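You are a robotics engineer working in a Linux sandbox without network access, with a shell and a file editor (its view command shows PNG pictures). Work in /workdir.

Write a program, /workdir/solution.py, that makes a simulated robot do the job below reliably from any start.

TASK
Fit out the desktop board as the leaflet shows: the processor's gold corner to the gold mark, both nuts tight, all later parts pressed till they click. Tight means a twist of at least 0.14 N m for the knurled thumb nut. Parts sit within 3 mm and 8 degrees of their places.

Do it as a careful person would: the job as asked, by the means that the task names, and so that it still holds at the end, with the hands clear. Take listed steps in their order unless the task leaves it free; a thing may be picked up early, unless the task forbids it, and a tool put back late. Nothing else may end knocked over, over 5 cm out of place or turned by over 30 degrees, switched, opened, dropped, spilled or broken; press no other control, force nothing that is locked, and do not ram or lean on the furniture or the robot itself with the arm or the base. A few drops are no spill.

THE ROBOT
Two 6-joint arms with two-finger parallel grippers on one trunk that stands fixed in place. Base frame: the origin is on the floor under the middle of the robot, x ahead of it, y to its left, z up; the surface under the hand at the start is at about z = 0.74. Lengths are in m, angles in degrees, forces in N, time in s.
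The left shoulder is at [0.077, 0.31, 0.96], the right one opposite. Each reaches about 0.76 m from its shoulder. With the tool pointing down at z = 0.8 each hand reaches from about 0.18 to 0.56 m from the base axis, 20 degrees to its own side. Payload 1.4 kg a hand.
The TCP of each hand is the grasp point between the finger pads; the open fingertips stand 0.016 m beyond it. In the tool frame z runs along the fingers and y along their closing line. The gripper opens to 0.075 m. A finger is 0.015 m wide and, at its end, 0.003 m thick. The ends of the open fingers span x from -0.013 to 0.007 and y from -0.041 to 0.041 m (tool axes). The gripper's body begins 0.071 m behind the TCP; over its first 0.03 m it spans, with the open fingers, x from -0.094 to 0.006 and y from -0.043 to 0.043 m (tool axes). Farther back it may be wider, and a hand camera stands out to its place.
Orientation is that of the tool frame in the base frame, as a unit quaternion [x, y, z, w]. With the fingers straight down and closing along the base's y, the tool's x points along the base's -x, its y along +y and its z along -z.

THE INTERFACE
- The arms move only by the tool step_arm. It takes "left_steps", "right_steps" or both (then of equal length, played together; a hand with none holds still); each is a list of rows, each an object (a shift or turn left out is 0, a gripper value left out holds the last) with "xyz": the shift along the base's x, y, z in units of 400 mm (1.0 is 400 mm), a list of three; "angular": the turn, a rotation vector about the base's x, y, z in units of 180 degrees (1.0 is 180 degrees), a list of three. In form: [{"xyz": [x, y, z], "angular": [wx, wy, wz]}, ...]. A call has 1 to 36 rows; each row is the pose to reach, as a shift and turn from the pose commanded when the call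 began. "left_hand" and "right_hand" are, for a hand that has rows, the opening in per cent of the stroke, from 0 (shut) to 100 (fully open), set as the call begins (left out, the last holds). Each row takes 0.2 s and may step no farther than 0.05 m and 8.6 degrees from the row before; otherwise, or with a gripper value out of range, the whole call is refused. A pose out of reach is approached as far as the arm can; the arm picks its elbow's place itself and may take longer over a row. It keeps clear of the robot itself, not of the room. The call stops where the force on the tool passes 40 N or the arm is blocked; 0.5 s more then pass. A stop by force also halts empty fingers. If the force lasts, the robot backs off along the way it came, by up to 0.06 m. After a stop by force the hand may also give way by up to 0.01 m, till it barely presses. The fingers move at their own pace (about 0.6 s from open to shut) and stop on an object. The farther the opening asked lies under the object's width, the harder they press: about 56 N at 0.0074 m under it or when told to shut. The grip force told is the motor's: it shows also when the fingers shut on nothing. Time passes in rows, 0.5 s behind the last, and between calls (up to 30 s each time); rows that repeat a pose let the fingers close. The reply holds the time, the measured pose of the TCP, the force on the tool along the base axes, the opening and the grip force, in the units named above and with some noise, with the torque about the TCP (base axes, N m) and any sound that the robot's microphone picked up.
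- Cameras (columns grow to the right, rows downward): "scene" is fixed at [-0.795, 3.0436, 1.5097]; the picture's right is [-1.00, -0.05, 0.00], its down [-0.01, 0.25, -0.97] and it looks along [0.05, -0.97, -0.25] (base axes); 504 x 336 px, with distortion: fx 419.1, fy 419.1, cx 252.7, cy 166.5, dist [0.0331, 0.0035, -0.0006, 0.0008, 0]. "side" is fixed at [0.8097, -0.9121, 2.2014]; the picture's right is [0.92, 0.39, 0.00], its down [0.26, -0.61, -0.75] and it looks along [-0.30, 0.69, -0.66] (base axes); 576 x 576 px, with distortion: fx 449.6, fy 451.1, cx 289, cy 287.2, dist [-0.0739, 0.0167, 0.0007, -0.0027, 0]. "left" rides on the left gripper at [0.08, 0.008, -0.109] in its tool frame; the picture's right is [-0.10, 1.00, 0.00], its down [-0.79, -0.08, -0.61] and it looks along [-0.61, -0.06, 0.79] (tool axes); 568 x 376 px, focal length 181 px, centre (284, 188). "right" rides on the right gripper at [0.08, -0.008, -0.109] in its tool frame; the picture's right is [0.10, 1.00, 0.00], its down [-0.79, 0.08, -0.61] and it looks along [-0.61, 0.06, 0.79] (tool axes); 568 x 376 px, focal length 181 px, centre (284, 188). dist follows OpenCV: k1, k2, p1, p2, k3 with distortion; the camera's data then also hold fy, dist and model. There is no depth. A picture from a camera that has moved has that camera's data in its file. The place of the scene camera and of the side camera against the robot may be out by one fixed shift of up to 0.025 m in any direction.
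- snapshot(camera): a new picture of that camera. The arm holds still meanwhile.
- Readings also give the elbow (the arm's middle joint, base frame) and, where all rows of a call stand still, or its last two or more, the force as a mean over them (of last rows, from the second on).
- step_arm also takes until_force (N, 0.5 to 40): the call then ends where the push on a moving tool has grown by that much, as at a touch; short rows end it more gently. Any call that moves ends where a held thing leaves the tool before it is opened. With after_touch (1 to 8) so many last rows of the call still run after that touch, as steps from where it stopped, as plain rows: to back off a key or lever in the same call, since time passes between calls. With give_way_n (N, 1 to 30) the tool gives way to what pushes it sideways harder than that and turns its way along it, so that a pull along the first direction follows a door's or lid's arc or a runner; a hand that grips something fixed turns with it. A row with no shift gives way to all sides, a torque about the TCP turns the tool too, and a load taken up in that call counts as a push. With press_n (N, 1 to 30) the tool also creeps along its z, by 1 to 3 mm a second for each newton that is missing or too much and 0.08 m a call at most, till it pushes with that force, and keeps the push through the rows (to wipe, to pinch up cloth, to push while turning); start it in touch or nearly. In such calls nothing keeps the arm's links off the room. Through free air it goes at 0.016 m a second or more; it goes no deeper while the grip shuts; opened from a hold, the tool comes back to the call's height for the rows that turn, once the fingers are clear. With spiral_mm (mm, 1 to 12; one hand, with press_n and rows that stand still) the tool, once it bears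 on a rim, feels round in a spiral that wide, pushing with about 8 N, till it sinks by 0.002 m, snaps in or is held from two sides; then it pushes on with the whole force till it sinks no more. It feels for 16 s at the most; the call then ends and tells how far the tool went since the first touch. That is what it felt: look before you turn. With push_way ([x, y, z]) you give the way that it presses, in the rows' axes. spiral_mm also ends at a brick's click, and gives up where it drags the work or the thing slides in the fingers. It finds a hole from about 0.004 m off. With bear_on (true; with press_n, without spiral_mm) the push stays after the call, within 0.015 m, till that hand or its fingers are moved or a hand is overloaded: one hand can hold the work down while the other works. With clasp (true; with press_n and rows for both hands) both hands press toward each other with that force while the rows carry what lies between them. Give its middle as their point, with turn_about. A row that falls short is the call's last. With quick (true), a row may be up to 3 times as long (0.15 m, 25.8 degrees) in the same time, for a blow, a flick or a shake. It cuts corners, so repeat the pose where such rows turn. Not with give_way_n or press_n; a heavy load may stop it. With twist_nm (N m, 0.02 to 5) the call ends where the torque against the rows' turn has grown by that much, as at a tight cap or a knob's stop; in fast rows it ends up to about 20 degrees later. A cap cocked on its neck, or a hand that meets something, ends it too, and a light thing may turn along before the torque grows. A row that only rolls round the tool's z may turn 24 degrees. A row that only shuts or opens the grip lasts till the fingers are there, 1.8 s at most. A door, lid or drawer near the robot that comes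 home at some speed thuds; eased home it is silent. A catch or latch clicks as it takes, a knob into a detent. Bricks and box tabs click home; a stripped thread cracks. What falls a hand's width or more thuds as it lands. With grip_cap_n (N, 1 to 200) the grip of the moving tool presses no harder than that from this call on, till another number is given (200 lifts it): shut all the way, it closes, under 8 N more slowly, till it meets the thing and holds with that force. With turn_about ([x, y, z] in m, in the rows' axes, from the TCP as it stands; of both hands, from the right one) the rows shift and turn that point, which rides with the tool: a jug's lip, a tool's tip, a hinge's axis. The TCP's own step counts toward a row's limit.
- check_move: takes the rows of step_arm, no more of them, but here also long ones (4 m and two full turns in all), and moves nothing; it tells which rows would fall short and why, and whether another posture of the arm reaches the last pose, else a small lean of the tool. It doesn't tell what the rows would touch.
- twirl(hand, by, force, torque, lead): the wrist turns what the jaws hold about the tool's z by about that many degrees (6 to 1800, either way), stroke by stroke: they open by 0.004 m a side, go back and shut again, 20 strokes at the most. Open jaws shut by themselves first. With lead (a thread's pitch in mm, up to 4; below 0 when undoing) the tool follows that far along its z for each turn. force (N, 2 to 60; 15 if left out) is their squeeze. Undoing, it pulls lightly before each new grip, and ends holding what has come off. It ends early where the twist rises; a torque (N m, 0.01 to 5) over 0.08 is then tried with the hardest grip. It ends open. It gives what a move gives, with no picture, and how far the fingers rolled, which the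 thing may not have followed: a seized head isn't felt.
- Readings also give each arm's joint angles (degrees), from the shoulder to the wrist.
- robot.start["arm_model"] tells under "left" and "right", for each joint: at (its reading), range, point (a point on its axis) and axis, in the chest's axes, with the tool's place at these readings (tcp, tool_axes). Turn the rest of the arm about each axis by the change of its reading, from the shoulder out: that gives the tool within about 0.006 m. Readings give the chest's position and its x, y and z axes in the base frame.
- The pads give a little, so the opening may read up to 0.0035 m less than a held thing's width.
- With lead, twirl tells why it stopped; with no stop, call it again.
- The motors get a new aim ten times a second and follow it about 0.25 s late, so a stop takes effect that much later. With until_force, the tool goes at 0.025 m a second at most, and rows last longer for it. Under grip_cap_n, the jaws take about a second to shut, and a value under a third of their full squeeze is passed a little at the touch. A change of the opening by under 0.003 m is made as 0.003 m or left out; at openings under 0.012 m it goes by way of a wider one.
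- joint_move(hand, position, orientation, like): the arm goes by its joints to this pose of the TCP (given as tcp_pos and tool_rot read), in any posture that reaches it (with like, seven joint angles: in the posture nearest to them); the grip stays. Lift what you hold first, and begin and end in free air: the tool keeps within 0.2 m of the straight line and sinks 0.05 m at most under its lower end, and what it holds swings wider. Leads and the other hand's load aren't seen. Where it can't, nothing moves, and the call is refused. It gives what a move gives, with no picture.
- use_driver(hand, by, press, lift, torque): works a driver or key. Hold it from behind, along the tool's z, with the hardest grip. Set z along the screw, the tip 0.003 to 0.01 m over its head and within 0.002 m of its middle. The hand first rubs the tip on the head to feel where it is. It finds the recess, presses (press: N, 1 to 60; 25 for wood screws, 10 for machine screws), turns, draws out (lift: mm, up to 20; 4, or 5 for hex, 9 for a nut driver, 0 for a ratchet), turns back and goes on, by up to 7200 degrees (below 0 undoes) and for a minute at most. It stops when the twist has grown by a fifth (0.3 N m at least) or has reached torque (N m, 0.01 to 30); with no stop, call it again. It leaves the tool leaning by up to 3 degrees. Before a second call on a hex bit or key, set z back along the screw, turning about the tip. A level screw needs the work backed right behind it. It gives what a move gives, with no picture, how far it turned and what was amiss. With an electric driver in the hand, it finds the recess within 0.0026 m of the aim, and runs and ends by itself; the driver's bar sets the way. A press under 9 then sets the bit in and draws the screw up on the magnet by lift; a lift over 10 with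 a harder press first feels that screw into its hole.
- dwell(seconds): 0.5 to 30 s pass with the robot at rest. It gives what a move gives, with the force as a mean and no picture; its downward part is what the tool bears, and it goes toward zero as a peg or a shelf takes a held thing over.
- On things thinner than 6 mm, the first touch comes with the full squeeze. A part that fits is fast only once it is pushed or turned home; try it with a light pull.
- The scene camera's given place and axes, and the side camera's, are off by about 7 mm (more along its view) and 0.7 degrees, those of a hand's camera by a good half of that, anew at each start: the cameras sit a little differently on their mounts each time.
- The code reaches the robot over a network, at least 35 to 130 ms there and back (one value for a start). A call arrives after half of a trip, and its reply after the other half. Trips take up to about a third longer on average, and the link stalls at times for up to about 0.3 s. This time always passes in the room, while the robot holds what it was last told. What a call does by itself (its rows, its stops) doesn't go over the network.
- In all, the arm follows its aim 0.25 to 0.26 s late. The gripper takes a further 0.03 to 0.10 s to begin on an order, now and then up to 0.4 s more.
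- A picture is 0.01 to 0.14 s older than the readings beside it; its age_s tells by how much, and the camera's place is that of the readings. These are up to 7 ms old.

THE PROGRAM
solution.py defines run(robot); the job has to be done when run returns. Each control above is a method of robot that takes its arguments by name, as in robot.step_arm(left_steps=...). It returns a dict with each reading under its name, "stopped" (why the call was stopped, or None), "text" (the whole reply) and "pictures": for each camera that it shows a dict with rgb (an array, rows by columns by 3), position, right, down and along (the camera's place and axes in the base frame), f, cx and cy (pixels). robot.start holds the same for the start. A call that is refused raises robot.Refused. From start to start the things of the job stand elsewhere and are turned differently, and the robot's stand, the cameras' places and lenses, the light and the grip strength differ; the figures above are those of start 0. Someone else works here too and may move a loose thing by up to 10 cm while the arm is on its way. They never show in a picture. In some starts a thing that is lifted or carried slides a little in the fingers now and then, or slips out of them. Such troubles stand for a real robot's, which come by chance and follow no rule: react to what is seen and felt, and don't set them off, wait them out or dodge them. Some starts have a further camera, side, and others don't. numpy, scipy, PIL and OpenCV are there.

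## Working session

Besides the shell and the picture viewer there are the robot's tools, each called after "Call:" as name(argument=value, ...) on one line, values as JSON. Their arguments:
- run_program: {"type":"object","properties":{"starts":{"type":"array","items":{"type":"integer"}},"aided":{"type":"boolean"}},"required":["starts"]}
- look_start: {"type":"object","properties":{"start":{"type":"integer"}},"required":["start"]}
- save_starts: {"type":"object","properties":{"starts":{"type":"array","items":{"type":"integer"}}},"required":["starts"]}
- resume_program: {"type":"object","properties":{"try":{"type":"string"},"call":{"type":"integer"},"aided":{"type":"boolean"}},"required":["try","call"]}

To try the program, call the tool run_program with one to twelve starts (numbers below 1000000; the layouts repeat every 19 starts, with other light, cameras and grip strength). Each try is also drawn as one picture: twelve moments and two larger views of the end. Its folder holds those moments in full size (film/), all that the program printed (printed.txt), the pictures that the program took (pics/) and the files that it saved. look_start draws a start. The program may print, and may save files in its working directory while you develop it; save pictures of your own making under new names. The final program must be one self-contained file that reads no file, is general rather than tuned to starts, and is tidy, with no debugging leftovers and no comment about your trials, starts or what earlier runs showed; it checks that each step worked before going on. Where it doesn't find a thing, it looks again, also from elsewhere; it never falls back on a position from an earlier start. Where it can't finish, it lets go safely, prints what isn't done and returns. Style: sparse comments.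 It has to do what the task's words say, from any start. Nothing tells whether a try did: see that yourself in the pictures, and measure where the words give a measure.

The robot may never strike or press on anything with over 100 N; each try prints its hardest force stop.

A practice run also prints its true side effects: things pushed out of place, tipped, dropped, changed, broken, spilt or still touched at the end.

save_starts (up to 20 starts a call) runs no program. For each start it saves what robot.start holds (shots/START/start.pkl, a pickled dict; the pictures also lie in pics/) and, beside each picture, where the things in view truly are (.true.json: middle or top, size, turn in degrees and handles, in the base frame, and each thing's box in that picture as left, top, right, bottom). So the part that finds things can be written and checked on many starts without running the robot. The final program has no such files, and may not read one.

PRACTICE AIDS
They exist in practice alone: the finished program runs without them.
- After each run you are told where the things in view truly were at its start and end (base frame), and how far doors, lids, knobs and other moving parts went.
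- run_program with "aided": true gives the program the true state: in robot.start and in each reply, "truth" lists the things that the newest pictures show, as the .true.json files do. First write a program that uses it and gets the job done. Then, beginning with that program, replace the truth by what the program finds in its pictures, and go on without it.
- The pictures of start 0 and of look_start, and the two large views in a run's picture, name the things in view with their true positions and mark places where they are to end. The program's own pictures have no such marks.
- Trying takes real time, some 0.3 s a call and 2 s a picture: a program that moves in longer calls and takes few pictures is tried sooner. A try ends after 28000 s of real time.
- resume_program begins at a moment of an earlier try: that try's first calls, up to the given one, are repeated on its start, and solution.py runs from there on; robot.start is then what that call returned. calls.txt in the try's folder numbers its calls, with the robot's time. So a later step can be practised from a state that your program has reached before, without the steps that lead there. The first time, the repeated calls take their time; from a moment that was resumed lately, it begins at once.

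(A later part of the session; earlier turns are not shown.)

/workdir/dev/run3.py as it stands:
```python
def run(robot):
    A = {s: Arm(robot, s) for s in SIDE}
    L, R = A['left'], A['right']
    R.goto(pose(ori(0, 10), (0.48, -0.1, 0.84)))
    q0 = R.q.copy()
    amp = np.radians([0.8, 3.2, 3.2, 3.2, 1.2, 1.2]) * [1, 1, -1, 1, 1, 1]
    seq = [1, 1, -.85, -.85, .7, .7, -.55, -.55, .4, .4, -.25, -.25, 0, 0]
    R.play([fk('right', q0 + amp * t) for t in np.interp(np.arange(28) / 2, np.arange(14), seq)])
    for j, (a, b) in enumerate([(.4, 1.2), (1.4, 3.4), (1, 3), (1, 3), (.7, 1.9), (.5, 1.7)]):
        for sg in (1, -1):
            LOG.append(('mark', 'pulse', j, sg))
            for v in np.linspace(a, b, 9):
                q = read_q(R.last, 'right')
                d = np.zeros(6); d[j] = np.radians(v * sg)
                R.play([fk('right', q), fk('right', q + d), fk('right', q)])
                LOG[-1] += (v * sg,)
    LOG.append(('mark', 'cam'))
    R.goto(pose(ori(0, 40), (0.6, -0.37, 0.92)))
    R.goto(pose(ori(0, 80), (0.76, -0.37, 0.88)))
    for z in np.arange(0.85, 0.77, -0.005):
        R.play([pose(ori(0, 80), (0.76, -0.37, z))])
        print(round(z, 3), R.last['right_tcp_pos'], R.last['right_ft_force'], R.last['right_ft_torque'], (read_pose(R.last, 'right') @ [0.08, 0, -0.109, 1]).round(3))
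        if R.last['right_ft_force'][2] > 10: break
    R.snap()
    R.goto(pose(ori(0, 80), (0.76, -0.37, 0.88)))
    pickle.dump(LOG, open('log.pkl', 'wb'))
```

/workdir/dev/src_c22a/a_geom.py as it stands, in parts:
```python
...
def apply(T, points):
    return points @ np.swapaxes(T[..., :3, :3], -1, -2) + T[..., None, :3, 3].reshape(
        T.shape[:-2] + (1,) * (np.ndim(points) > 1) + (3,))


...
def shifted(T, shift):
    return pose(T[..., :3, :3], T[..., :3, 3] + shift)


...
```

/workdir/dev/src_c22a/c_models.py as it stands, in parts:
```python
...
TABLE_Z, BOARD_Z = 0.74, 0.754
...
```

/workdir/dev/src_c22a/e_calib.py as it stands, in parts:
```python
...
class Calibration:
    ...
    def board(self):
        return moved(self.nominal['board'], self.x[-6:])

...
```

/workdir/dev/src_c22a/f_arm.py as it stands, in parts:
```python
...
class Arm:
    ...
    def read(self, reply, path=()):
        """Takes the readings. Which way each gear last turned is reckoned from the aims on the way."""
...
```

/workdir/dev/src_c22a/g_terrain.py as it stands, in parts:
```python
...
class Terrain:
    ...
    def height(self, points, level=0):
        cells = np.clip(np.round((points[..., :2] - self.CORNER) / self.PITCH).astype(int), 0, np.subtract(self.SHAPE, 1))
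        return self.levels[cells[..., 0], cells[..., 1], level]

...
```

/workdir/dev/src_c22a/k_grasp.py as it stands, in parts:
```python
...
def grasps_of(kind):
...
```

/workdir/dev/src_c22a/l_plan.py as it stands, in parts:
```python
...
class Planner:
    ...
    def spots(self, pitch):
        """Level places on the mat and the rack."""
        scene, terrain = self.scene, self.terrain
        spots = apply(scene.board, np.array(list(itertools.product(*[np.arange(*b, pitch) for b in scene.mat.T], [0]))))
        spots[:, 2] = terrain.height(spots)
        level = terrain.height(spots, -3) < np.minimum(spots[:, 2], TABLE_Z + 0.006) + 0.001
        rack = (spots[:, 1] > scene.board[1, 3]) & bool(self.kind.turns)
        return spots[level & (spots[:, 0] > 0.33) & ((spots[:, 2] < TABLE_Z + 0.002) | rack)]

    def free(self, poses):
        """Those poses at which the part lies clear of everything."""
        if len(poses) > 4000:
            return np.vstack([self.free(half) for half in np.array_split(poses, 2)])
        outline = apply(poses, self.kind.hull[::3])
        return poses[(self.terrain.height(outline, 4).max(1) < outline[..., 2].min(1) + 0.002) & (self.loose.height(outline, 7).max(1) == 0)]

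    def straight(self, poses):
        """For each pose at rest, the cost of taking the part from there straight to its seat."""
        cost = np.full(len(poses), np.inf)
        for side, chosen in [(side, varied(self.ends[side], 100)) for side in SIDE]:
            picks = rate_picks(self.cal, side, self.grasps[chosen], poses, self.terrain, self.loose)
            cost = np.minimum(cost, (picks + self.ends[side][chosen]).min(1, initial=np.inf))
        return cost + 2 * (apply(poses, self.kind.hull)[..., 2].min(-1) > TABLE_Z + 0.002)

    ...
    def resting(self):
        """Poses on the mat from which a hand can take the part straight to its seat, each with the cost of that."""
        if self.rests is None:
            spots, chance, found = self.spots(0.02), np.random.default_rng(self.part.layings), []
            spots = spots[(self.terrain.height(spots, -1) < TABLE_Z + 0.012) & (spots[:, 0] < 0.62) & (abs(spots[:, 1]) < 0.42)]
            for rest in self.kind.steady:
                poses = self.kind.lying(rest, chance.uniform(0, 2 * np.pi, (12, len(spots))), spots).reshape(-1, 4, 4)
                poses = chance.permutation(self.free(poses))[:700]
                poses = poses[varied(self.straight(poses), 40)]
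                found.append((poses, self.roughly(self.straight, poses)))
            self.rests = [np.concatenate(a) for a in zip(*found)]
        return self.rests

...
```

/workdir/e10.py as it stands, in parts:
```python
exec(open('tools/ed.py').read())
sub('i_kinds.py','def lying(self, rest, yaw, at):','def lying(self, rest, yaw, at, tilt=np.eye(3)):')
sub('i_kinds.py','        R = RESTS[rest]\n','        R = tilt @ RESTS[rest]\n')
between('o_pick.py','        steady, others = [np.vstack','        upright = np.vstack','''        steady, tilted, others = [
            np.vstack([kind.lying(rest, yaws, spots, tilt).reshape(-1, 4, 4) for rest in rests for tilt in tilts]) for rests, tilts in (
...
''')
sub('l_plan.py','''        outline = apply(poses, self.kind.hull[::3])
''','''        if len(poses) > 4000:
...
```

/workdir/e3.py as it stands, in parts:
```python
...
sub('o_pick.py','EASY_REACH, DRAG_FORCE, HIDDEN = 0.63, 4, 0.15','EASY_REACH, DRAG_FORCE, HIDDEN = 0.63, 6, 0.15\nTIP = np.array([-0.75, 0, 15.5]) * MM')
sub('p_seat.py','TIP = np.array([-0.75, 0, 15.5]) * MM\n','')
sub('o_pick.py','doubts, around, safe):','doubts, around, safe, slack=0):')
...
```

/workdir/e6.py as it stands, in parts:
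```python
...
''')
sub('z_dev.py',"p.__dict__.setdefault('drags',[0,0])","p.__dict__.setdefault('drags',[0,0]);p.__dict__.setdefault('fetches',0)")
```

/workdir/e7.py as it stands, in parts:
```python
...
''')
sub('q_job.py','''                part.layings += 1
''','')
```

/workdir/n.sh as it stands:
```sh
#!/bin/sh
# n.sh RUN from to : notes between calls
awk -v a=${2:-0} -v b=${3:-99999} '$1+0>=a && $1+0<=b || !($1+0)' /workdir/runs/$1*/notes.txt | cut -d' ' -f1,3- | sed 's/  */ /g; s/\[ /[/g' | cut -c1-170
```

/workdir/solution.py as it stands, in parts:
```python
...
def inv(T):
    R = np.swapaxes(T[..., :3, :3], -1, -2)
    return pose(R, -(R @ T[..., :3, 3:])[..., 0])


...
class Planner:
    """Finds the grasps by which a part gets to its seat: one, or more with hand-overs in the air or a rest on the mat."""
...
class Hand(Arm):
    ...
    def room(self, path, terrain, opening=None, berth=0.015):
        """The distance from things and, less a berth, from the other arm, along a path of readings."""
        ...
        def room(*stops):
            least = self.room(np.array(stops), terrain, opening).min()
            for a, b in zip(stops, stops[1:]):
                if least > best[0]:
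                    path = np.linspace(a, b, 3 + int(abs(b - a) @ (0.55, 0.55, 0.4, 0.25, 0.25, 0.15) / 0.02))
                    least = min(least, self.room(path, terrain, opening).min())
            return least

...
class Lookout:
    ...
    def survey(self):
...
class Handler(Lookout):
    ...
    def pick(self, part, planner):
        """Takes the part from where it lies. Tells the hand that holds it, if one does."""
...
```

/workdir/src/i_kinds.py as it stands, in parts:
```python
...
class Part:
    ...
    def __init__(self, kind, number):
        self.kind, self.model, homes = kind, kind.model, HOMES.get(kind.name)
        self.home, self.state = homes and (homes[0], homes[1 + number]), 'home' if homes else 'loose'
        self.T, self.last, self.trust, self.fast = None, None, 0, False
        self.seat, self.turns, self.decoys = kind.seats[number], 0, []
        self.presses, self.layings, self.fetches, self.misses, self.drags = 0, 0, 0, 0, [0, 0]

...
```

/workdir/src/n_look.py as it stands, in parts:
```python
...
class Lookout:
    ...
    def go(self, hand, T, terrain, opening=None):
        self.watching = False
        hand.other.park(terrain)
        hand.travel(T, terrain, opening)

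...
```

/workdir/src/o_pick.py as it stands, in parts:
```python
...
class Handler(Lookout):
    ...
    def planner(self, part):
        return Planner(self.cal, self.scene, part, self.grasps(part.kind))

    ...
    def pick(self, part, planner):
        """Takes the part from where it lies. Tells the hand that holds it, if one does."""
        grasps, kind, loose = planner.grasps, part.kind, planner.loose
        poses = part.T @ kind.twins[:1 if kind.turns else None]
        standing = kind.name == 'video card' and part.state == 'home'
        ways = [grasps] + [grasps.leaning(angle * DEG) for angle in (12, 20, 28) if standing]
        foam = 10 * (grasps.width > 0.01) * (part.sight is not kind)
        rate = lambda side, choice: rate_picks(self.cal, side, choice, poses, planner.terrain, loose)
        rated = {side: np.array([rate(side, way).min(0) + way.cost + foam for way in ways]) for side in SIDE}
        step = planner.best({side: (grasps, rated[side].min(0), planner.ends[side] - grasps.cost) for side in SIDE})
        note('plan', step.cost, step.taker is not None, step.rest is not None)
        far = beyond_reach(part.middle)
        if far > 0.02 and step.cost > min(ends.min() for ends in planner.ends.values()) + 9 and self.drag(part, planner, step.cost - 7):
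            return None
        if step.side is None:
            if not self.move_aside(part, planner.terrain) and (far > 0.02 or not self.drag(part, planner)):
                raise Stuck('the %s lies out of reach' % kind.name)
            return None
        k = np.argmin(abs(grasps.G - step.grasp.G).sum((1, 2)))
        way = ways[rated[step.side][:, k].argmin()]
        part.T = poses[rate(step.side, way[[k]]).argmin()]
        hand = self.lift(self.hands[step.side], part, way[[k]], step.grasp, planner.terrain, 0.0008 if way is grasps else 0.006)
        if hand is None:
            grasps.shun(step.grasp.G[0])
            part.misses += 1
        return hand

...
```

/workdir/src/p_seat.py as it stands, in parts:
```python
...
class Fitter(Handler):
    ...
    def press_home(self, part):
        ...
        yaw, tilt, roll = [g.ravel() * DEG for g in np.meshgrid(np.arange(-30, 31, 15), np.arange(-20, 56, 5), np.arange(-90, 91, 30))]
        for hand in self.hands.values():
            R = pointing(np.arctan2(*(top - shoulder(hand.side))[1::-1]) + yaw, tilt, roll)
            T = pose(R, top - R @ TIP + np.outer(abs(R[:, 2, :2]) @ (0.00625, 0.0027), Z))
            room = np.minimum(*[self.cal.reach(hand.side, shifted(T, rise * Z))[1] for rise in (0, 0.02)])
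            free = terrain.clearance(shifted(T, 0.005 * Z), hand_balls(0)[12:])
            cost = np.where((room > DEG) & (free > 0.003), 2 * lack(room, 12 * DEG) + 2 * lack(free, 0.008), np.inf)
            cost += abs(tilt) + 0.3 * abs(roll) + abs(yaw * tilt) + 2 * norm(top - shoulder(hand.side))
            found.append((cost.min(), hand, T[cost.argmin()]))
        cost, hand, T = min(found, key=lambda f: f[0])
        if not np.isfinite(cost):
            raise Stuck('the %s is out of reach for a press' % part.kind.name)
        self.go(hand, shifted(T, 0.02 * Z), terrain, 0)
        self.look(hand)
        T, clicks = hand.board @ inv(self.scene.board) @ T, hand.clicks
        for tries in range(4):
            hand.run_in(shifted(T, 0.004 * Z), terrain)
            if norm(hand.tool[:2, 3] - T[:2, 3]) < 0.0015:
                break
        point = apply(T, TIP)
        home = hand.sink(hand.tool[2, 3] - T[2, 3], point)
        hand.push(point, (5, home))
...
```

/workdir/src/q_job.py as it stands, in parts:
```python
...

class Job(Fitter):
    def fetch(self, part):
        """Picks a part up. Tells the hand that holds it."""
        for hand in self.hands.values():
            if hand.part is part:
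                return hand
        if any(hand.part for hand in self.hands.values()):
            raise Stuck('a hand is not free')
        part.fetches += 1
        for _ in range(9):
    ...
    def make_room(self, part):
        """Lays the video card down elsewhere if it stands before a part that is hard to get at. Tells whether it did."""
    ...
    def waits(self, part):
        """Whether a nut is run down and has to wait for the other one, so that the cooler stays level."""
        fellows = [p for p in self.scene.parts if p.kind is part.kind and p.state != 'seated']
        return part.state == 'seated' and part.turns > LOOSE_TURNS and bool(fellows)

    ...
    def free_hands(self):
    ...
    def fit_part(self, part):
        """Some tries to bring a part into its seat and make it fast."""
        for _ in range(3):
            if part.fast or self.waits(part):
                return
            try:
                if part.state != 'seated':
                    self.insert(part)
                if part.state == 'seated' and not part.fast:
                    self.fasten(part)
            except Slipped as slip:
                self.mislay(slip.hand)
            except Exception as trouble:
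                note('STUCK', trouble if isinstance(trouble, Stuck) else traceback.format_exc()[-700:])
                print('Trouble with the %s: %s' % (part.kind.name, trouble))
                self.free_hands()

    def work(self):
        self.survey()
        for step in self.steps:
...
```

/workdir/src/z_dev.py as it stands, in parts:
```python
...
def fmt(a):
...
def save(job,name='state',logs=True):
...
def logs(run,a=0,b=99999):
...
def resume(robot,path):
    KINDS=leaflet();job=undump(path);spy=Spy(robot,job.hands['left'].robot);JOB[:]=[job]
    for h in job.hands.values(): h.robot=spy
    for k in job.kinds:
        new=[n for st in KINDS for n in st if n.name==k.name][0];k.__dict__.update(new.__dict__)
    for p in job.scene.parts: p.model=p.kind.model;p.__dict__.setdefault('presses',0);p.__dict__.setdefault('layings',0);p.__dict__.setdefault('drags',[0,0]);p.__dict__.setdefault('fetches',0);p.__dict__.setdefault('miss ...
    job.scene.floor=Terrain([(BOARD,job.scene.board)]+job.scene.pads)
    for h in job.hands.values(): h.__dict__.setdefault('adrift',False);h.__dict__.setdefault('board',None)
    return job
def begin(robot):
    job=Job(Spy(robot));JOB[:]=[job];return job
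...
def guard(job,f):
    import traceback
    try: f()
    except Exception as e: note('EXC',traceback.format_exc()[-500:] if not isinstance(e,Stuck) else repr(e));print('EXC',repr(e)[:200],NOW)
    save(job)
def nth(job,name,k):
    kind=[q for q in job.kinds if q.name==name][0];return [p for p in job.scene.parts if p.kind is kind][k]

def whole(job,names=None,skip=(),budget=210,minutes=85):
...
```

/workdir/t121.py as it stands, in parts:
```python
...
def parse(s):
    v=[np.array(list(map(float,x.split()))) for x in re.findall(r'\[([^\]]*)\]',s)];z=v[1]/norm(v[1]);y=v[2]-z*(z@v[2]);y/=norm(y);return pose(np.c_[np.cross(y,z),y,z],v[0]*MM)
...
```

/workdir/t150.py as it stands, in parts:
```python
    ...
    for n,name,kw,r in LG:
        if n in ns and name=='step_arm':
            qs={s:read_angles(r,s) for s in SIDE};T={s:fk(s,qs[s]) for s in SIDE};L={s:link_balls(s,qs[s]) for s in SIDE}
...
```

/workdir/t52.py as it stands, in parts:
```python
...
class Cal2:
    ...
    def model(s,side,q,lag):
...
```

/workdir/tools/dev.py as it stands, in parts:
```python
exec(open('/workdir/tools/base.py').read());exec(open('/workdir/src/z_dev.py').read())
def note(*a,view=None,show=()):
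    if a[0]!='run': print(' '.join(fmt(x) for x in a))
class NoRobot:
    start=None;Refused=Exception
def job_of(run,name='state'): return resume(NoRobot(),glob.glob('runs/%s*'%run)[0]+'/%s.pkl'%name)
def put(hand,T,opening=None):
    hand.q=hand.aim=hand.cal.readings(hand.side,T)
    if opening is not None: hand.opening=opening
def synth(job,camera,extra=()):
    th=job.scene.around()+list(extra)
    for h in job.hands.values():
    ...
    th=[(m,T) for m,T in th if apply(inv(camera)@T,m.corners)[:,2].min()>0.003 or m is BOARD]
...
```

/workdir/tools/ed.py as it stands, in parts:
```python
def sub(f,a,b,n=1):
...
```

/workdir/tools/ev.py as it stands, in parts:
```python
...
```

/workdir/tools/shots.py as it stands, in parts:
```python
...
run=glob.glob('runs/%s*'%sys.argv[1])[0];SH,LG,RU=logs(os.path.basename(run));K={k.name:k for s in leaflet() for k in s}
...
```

```bash
cd /workdir && ./n.sh 048_start127 280 297 | grep -E "peck|push|no click|sits|pressed|!!|next" | uniq | sed 's/stopped in row [0-9]* //' | cut -c1-115 | head -12; grep -i "secur" runs/048_start127/printed.txt | cut -c1-200 | head -5; grep -rn "snap\|pop" runs/048_start127/calls.txt | head -3; python3 tools/shots.py 048_start127 4 5 298 352 ; cat > t155.py <<'E'
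exec(open('tools/dev.py').read())
import glob,json
for f in sorted(glob.glob('runs/048_start127/pics/*.true.json'))[:0]: print(f)
for run in('048_start129','048_start103','048_start117','048_start111','048_start115'):
  job=job_of(run,'after_security_module');p=nth(job,'buzzer',0)
  for rack in(0,1):
    pl=job.planner(p)
    if rack:
        def spots(pitch,self=pl):
            scene, terrain = self.scene, self.terrain
            spots = apply(scene.board, np.array(list(itertools.product(*[np.arange(*b, pitch) for b in scene.mat.T], [0]))))
            spots[:, 2] = terrain.height(spots)
            level = terrain.height(spots, -3) < np.minimum(spots[:, 2], TABLE_Z + 0.006) + 0.001
            return spots[level & (spots[:, 0] > 0.33)]
        pl.spots=spots
    P,c=pl.resting();o=np.argsort(c)[:4]
    print(run[4:],rack,'ends',[round(float(e.min()),1) for e in pl.ends.values()],[(round(float(c[k]),1),*(P[k,:3,3]*1e3).round().astype(int).tolist(),round(float(P[k,2,2]))) for k in o],flush=True)
E
(ulimit -v 3000000; timeout 250 python3 -u t155.py)
```

```text
282 peck 0.2mm [0.1 -0.7 1.1 0.2 0.7 -0.3] 4.2mm E(-0 -0 1 t4/4)
283 push 15 0
284 !! (left hand): the arm was blocked
286 push 22 0
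288 !! (left hand): the arm was blocked
290 push 29 0
294 no click None [-1. -0.4 0.4 -0.2 -1. -0.3] 3.1mm E(-1 -0 0 t2/2)
Trouble with the security module: the security module lies out of reach
Trouble with the security module: there is no way to get the security module to its place
3:3 5.5 s snapshot
5:5 11.2 s snapshot
7:7 16.5 s snapshot
start129 0 ends [2.8, inf] [(3.0, 338, 335, 740, 1), (3.0, 338, -245, 740, 1), (3.0, 378, -245, 740, 1), (3.0, 398, -245, 740, 1)]
start129 1 ends [2.8, inf] [(3.0, 378, -225, 740, 1), (3.0, 378, -265, 740, 1), (3.0, 398, -225, 740, 1), (3.0, 358, -265, 740, 1)]
start103 0 ends [1.5, inf] [(2.9, 466, -197, 740, 1), (3.6, 466, -197, 740, 1), (3.7, 466, -197, 740, 1), (3.7, 466, -217, 740, 1)]
start103 1 ends [1.5, inf] [(2.9, 466, -197, 740, 1), (3.2, 466, -197, 740, 1), (3.6, 527, 243, 745, 1), (3.6, 547, 263, 745, 1)]
start117 0 ends [1.6, inf] [(1.7, 347, -208, 740, 1), (1.7, 347, -228, 740, 1), (1.7, 347, -228, 740, 1), (1.7, 347, -208, 740, 1)]
start117 1 ends [1.6, inf] [(1.7, 347, -228, 740, 1), (1.7, 347, -208, 740, 1), (1.7, 347, -228, 740, 1), (1.7, 347, -208, 740, 1)]
start111 0 ends [1.8, inf] [(2.0, 378, -146, 740, 1), (2.0, 358, -66, 740, 1), (2.0, 358, -6, 740, 1), (2.0, 358, 54, 740, 1)]
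start111 1 ends [1.8, inf] [(2.0, 378, -6, 740, 1), (2.0, 338, -146, 740, 1), (2.0, 378, 34, 740, 1), (2.0, 358, -26, 740, 1)]
start115 0 ends [3.4, inf] [(3.8, 398, 75, 740, 1), (3.8, 398, 75, 740, 1), (3.8, 398, 75, 740, 1), (3.8, 398, 75, 740, 1)]
start115 1 ends [3.4, inf] [(3.8, 398, 75, 740, 1), (3.8, 398, 75, 740, 1), (3.8, 378, 75, 740, 1), (3.8, 378, 75, 740, 1)]
```

View /workdir/v/a.png

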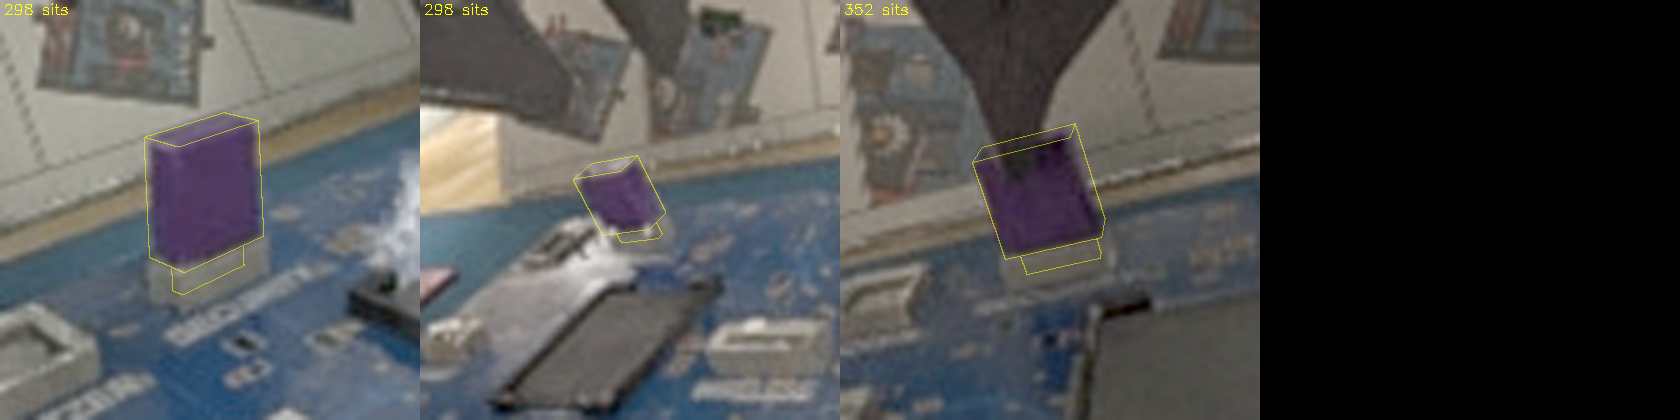

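```bash
cd /workdir && cat > t155.py <<'E'
exec(open('tools/dev.py').read())
SH,LG,RU=logs('048_start127',270,360)
for n,name,kw,r in LG:
    if 277<=n<=296 or n in(305,306,321,352):
        th=r.get('truth');th=th['things'] if isinstance(th,dict) else th or []
        s=[t for t in th if 'secur' in t['name']]
        if name=='snapshot': print(n,name,r['text'][:60].replace('\n','|') if n==281 else 'heard' in r['text'],[(np.round(np.array(t['centre'])*1e3,1).tolist(),t.get('turn'),t['tilt']) for t in s])
        elif name=='step_arm': print(n,name,r['left_ft_force'] if n<300 else r['right_ft_force'])
job=job_of('048_start127','after_security_module');print(fmt(job.scene.board),fmt(job.scene.board@nth(job,'security module',0).seat))
E
(ulimit -v 3000000; timeout 250 python3 -u t155.py); grep -A40 "" runs/048_start127/printed.txt | tail -5 | cut -c1-200
```

```text
277 snapshot False [([668.0, -9.0, 777.0], None, 4)]
278 snapshot False [([668.0, -9.0, 777.0], None, 4)]
279 step_arm [-4.2, 2.7, 3.2]
280 step_arm [-8.3, 4.2, 14.3]
281 snapshot taken [([667.0, -9.0, 769.0], None, 4)]
282 snapshot False [([667.0, -9.0, 768.0], None, 4)]
283 step_arm [5.7, -1.8, 6.7]
284 step_arm [-4.0, 2.0, 1.2]
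287 step_arm [-9.0, 5.3, 8.8]
288 step_arm [-5.1, 2.0, 0.8]
291 step_arm [-15.0, 8.2, 9.6]
292 step_arm [-6.7, 3.2, 5.6]
293 snapshot False [([666.0, -9.0, 768.0], None, 2)]
294 snapshot False [([666.0, -9.0, 768.0], None, 2)]
295 step_arm [-0.8, 0.3, 2.3]
296 step_arm [-3.7, 1.8, -2.8]
305 step_arm [0.0, -0.5, 7.8]
306 step_arm [-11.6, -6.0, 9.0]
352 snapshot False []
at[562 -74 755] z[ 0. -0.  1.] y[0. 1. 0.] at[666  -9 756] z[ 0. -0.  1.] y[0. 1. 0.]
late /workdir/runs/048_start127
Trouble with the security module: the security module lies out of reach
Trouble with the security module: there is no way to get the security module to its place
Trouble with the video card: the video card could not be picked up
memo:26 memo:36 SECU:241 buzz:57 star:60 wire:48 netw:60 VIDE:260
```

```bash
cd /workdir && cat > t155.py <<'E'
exec(open('tools/dev.py').read())
def note(*a,**k): pass
for run in('048_start129','048_start103','048_start117','048_start111','048_start115'):
  job=job_of(run,'after_security_module');p=nth(job,'buzzer',0);g=grasps_of(p.kind);job.grasps=lambda k:g
  for rack in(0,1):
    pl=job.planner(p)
    if rack:
        def spots(pitch,self=pl):
            scene, terrain = self.scene, self.terrain
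            spots = apply(scene.board, np.array(list(itertools.product(*[np.arange(*b, pitch) for b in scene.mat.T], [0]))))
            spots[:, 2] = terrain.height(spots)
            level = terrain.height(spots, -3) < np.minimum(spots[:, 2], TABLE_Z + 0.006) + 0.001
            return spots[level & (spots[:, 0] > 0.33)]
        pl.spots=spots
    P,c=pl.resting();s=pl.straight(P);c[P[:,2,2]>.5]=99;o=np.argsort(c)[:3]
    print(run[4:],rack,'ends %.1f'%pl.ends['left'].min(),np.isfinite(pl.ends['left']).sum(),[(round(float(c[k]),1),round(float(s[k]),1),*(P[k,:3,3]*1e3).round().astype(int).tolist()) for k in o],flush=True)
E
(ulimit -v 3000000; timeout 250 python3 -u t155.py); grep -n "def buzzer" -A4 src/c_models.py | cut -c1-200; for s in 103 117 115; do python3 tools/ev.py 048_start$s 0 9999 =====,plan,shut,lay,next,hand\ over,STUCK,peck | awk '/===== buzzer/{f=1;next} /=====/{f=0} f' | sed 's/ y\[[^]]*\]//g; s/ at\[[^]]*\] z\[[^]]*\]$//; s/^[0-9]* //; s/False/0/g; s/True/1/g; s/lay down at/L/; s/w,d,gap//;s/the buzzer.*//; s/\[inf\] //' | cut -c1-40 | tr '\n' ';' | cut -c1-900; echo; done
```

```text
start129 0 ends 2.8 36 [(4.9, 4.9, 337, 327, 746), (4.9, 4.9, 332, 329, 746), (5.2, 4.9, 341, 342, 746)]
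start129 1 ends 2.8 36 [(4.9, 4.9, 339, 327, 746), (4.9, 4.9, 338, 327, 746), (4.9, 4.9, 341, 328, 746)]
start103 0 ends 1.5 64 [(99.0, 3.0, 466, -197, 740), (99.0, 3.2, 466, -197, 740), (99.0, 3.7, 466, -217, 740)]
start103 1 ends 1.5 64 [(6.4, 5.7, 488, 355, 751), (7.3, 7.3, 488, 155, 751), (7.3, 7.3, 488, 155, 751)]
start117 0 ends 1.6 64 [(99.0, 4.2, 467, -248, 740), (99.0, 1.7, 347, -228, 740), (99.0, 2.1, 347, -208, 740)]
start117 1 ends 1.6 64 [(6.4, 6.4, 509, 284, 751), (6.4, 6.4, 507, 284, 751), (6.4, 6.4, 507, 284, 751)]
start111 0 ends 1.8 56 [(4.7, 4.7, 383, 61, 746), (4.7, 4.7, 361, 81, 746), (4.7, 4.7, 361, 61, 746)]
start111 1 ends 1.8 56 [(4.7, 4.7, 362, 81, 746), (4.7, 4.7, 362, 81, 746), (4.7, 4.7, 383, 20, 746)]
start115 0 ends 3.4 36 [(5.2, 5.3, 351, 71, 746), (5.3, 5.3, 334, 68, 746), (5.3, 5.3, 353, 68, 746)]
start115 1 ends 3.4 36 [(5.3, 5.3, 334, 68, 746), (5.3, 5.3, 336, 67, 746), (5.3, 5.3, 331, 70, 746)]
158:def buzzer():
159-    return [disc((0, 0), 12, (0, 16), BLACK, sides=16), disc((0, 0), 2.5, (0, 16.1), SILVER, 2, False, 8)]
160-
161-
162-def network_card():
plan 16.21 1 0;shut 11.2 [11.9] 51;next 10.28 1 0;HO right  11.9 16.0 [8.5];shut .00 [11.9] 40;next 10.97 1 0;HO right  11.9 14.0 [4.8];shut 7.9 [11.9] 51;next 13.62 1 0;HO right  11.9 14.0 [3.8];next 16.29 1 0;STUCK there is no way to get ;L[333 -80 746] z[.5 -.87 0];plan 14.30 1 0;shut 10.8 [11.9] 51;next 13.04 1 0;HO right  11.9 14.0 [2.6];next 16.90 1 0;HO right  11.9 14.0 [.6];next 17.22 1 0;HO right  11.9 14.0 [3.3];shut .00 [11.9] 39;next 18.17 1 0;STUCK there is no way to get ;L[341 20 746] z[-.5 -.87 0];plan 23 1 0;shut 11.2 [11.9] 52;next 18.49 1 0;HO right  11.9 16.0 [1.4];shut .00 [11.9] 40;next 21 1 0;HO right  11.9 12.0 [2.4];shut 10.8 [11.9] 51;next [.53] .53 0 0;peck 1.0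 [-.2 .1 -1.6 .7 1 .1] 6.8 E?;

plan 14.28 1 0;shut 11.0 [11.9] 60;next 15.33 1 0;HO right  11.9 14.0 [2.5];next 19.46 1 0;HO right  11.9 14.0 [2.2];next inf 0 0;STUCK there is no way to get ;L[333 -106 746] z[.5 -.87 0];plan 14.21 1 0;shut 10.6 [11.9] 60;next 13.17 1 0;HO right  11.9 14.0 [3.1];shut .00 [11.9] 46;next 17.55 1 0;HO right  11.9 14.0 [2.8];shut .00 [11.9] 46;next 17.90 1 0;HO right  11.9 12.0 [2.6];shut 11.0 [11.9] 60;next [.59] .59 0 0;peck -.2 [-1.9 1 1 0 .9 .7] 7.0 E?;

plan 8.68 0 1;shut 15.0 [16] 56;next 7.78 0 1;L[351 71 746] z[.83 .56 0];plan 5.68 0 0;shut 10.9 [11.9] 57;next [3.27] 3.27 0 0;next 9.43 0 1;L[398 75 740] z[0 0 1];plan 3.83 0 0;shut 10.9 [11.9] 57;next [1.95] 1.95 0 0;peck .2 [-1.8 2.2 3 4.4 6.5 -.2] 5.2 E?;peck -.0 [1.6 -4.2 1 .1 .2 -.6] 5.2 E?;peck 2.2 [-1.9 3 4 .4 .6 -.5] 4.8 E?;peck -.6 [0 -1.7 .9 -.3 -.2 -.1] 2.1 E?;
```

```bash
cd /workdir && grep -H "pop" runs/04[2-8]*/notes.txt | sed 's/runs.//; s/.notes.txt//' | cut -c1-110 | head; grep -n "def height" -A10 src/g_terrain.py | cut -c1-170; grep -n "def settle" -A12 src/j_scene.py | cut -c1-190; cat x9.py; python3 - <<'E'
exec(open('tools/ed.py').read())
sub('l_plan.py',"""        rack = (spots[:, 1] > scene.board[1, 3]) & bool(self.kind.turns)
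""","""        edge = np.min([terrain.height(spots + 0.013 * way) for way in (X, Y, -X, -Y)], 0) < spots[:, 2] - 0.001
        rack = (spots[:, 1] > scene.board[1, 3]) & ~edge & (self.kind.name != 'thumb nut')
""")
sub('l_plan.py',"poses = chance.permutation(self.free(poses))[:700]","poses = chance.permutation(self.free(poses))[:700 if self.kind.turns else 2000]")
sub('o_pick.py',"""        poses = part.T @ kind.twins[:1 if kind.turns else None]
""","""        sunk = min(planner.terrain.height(part.middle), TABLE_Z + 0.005) - apply(part.T, kind.model.corners)[:, 2].min()
        poses = shifted(part.T, np.clip(sunk, 0, 0.0015 * (part.state == 'loose')) * Z) @ kind.twins[:1 if kind.turns else None]
""")
sub('p_seat.py',"""            found.append((cost.min(), hand, T[cost.argmin()]))
""","""            cost += sum(R[:, :, 2] @ way > 0.96 for way in part.pressed)
            found.append((cost.min(), hand, T[cost.argmin()]))
""")
sub('p_seat.py',"""        self.go(hand, shifted(T, 0.02 * Z), terrain, 0)
""","""        part.pressed.append(T[:3, 2])
        self.go(hand, shifted(T, 0.02 * Z), terrain, 0)
""")
sub('i_kinds.py',"self.seat, self.turns, self.decoys = kind.seats[number], 0, []","self.seat, self.turns, self.decoys, self.pressed = kind.seats[number], 0, [], []")
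sub('z_dev.py',"p.__dict__.setdefault('misses',0)","p.__dict__.setdefault('misses',0);p.__dict__.setdefault('pressed',[])")
E
```

```text
042_start80:415 913s !! heard: pop
042_start82:637 1379s !! heard: pop
046_start86:1418 3308s !! heard: pop
047_start97:261 631s !! heard: pop
24:    def height(self, points, level=0):
25-        cells = np.clip(np.round((points[..., :2] - self.CORNER) / self.PITCH).astype(int), 0, np.subtract(self.SHAPE, 1))
26-        return self.levels[cells[..., 0], cells[..., 1], level]
27-
28-    def distance(self, points):
29-        """Negative within things."""
30-        if points.size > 300000:
31-            return np.concatenate([self.distance(half) for half in np.array_split(points, 2)])
32-        above = points[..., 2:].astype(np.float32) - self.height(points, slice(None))
33-        beside = np.hypot(self.reach, np.maximum(above, 0)).min(-1)
34-        return np.where(above[..., 0] < 0, above[..., 0], np.minimum(beside, self.RADII[-1]))
95:    def settle(self, kind, T):
96-        """Lets a part sink and tip till it rests on what lies under it."""
97-        for _ in range(2):
98-            points, middle = apply(T, kind.hull), apply(T, kind.model.middle)
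99-            slopes = np.c_[np.ones(len(points)), (points - middle)[:, 1::-1] * (1, -1)]
100-            step = linprog((1, 0, 0), -slopes, points[:, 2] - self.level(points), bounds=[(None, None)] + [(-0.2, 0.2)] * 2).x
101-            T = pose(rotmat([*step[1:], 0]), middle + step[0] * Z) @ shifted(T, -middle)
102-        return T
103-
104-    def search(self, kind, views, place, reach, hidden, most=1):
105-        """The likeliest poses of a part within reach of a place, each with its score and the share of it that agrees."""
106-        views = clearest(views, place, kind.radius, hidden, 3)
107-        match = Match(kind.skin, views, place, 1.5 * kind.radius + reach, hidden)
def run(robot):
    job=begin(robot)
    guard(job,lambda:(job.survey(),save(job,'after_survey'),whole(job,budget=330,minutes=170)))
```

```bash
cd /workdir && for a in "046_start87 896 1010" "047_start94 148 215" "042_start83 398 440" "042_start76 534 570"; do echo "-- $a"; python3 tools/ev.py $a examine,shut,STUCK,\!\!,SLIP,refind,=====,in\ hand,hand\ over | sed 's/ex ((\([^)]*\)).*) \[/ex \1 [/; s/ y\[[^]]*\]//g' | cut -c1-100 | head -11; done; python3 tools/shots.py 048_start110 2 2 490 509
```

```text
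-- 046_start87 896 1010
899 shut 55.3 [56] 52
901 ih .43/.87/1.0 [-1.7 -1.2 .1 -.6 .9 .9]
902 !! stopped in row 8 (right hand): the held thing left the tool
904 SLIP long heat sink at[583 -533 917] z[-.22 .97 -.11]
907 refind at[574 -436 747] z[1 .05 0]
909 ex () () ()
912 refind at[631 -411 747] z[1 .1 0]
915 ex .68 .71 .83 [628 -414 746] z[1 .03 .05] E(-1 -1
923 shut 55.3 [56] 52
925 ih .72/.90/1.0 [-.5 .7 -.6 -.4 .8 .2]
932 ex .62 .55 .34 [442 -418 744] z[-.07 -.05 1] E(
-- 047_start94 148 215
148 ex .88 .76 .86 [747 -447 740] z[-.01 .01 1] E(1 0 0 t1/0)
152 shut 61.2 [62] 57
154 ih .73/.88/1.0 [-1.3 .3 -.6 -.1 -.3 -.5]
155 !! stopped in row 7 (right hand): the held thing left the tool
157 SLIP cooler at[720 -526 940] z[-.08 .13 .99]
160 refind None
168 refind at[718 -392 740] z[0 0 1]
170 ex .77 .79 .90 [718 -396 740] z[0 -.01 1] E(1 -3 0 t1/0)
175 shut 61.2 [62] 57
177 ih .75/.87/1.0 [-2.2 .1 -.5 0 -.9 -.7]
197 ===== fan 0
-- 042_start83 398 440
399 shut .5 [1.2] 55
401 ih .83/.63/.9! [.2 -4.6 9 4.9 4.7 -1.2]
402 !! stopped in row 16 (right hand): the held thing left the tool
404 SLIP video card at[518 147 819] z[.61 -.54 .58]
408 refind None
416 refind at[619 99 746] z[-.83 .56 0]
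418 ex .72 .64 .60 [550 121 765] z[.85 -.52 -.06] 
424 ex .70 .61 .58 [546 115 769] z[.85 -.51 -.15] E
433 ex .68 .65 .60 [547 117 764] z[.86 -.5 -.04] E(
439 ex .75 .46 .62 [546 116 765] z[.86 -.51 -.04] E
-- 042_start76 534 570
537 shut 28.8 [30] 56
538 !! stopped in row 7 (right hand): the held thing left the tool
540 SLIP wireless module at[425 163 773] z[.01 -1 -.02]
544 refind at[425 166 745] z[.05 -1 0]
546 ex 1.11 .87 .93 [425 165 749] z[-.02 -.99 .14] 
563 shut 30.1 [30] 56
565 ih .69/.78/1.0! [-.7 -.4 2.4 8.7 -.8 .2]
567 HO right w,d,gap 30.0 20.0 [5.7]
```

```bash
cd /workdir && python3 - <<'E'
exec(open('tools/ed.py').read())
sub('q_job.py',"""class Job(Fitter):
""","""PATIENCE = 1400


class Job(Fitter):
""")
sub('q_job.py',"""            if part.fast or self.waits(part):
                return
            try:""","""            if part.fast or self.waits(part) or part.spent > PATIENCE:
                return
            began = self.hands['left'].reply['t']
            try:""")
sub('q_job.py',"""                self.free_hands()

    def work""","""                self.free_hands()
            part.spent += self.hands['left'].reply['t'] - began

    def work""")
sub('i_kinds.py',"self.T, self.last, self.trust, self.fast = None, None, 0, False","self.T, self.last, self.trust, self.fast, self.spent = None, None, 0, False, 0")
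sub('z_dev.py',"p.__dict__.setdefault('misses',0)","p.__dict__.setdefault('misses',0);p.__dict__.setdefault('spent',0)")
E
cat > x9.py <<'E'
def run(robot):
    job=begin(robot)
    guard(job,lambda:(job.survey(),save(job,'after_survey'),whole(job,budget=280,minutes=108)))
E
cat > t156.py <<'E'
exec(open('tools/dev.py').read())
def note(*a,**k): pass
job=job_of('048_start117','after_security_module');p=nth(job,'buzzer',0);t=time.time()
def lift(hand,p,e,g,a,over=0): print(hand.side,fmt(p.T@inv(e.G[0])));raise SystemError
job.lift=lift;b=Planner.best
def best(s_,st):
    r=b(s_,st);print(r.cost,r.taker is not None,r.rest is not None and fmt(r.rest));return r
Planner.best=best
try: job.pick(p,job.planner(p))
except SystemError: print('%.1fs'%(time.time()-t))
h=job.hands['left'];print(h.room(np.array([h.q,h.parking]),job.scene.terrain()),job.make_room(p))
job=job_of('048_start112','after_long_heat_sink1');p=nth(job,'clock cell',0);job.lift=lift
try: job.pick(p,job.planner(p))
except SystemError: print('ok')
E
(ulimit -v 3000000; timeout 250 python3 -u t156.py); ./mk.sh x9.py; python3 -m pyflakes solution.py 2>/dev/null | head -5; python3 final.py /tmp/clean.py && python3 -c "
import ast;ast.parse(open('/tmp/clean.py').read());exec(open('/tmp/clean.py').read());print('clean ok')"; wc /tmp/clean.py
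```

```text
15.421167398907704 True False
right at[ 271 -353  758] z[ 0.02 -0.1  -1.  ] y[-0.89 -0.45  0.03]
6.0s
[0.02 0.03] False
18.247750141454016 False False
left at[599  87 772] z[ 0.04 -0.82 -0.57] y[1.   0.04 0.  ]
ok
3286 lines
clean ok
  3286  22593 178703 /tmp/clean.py
```

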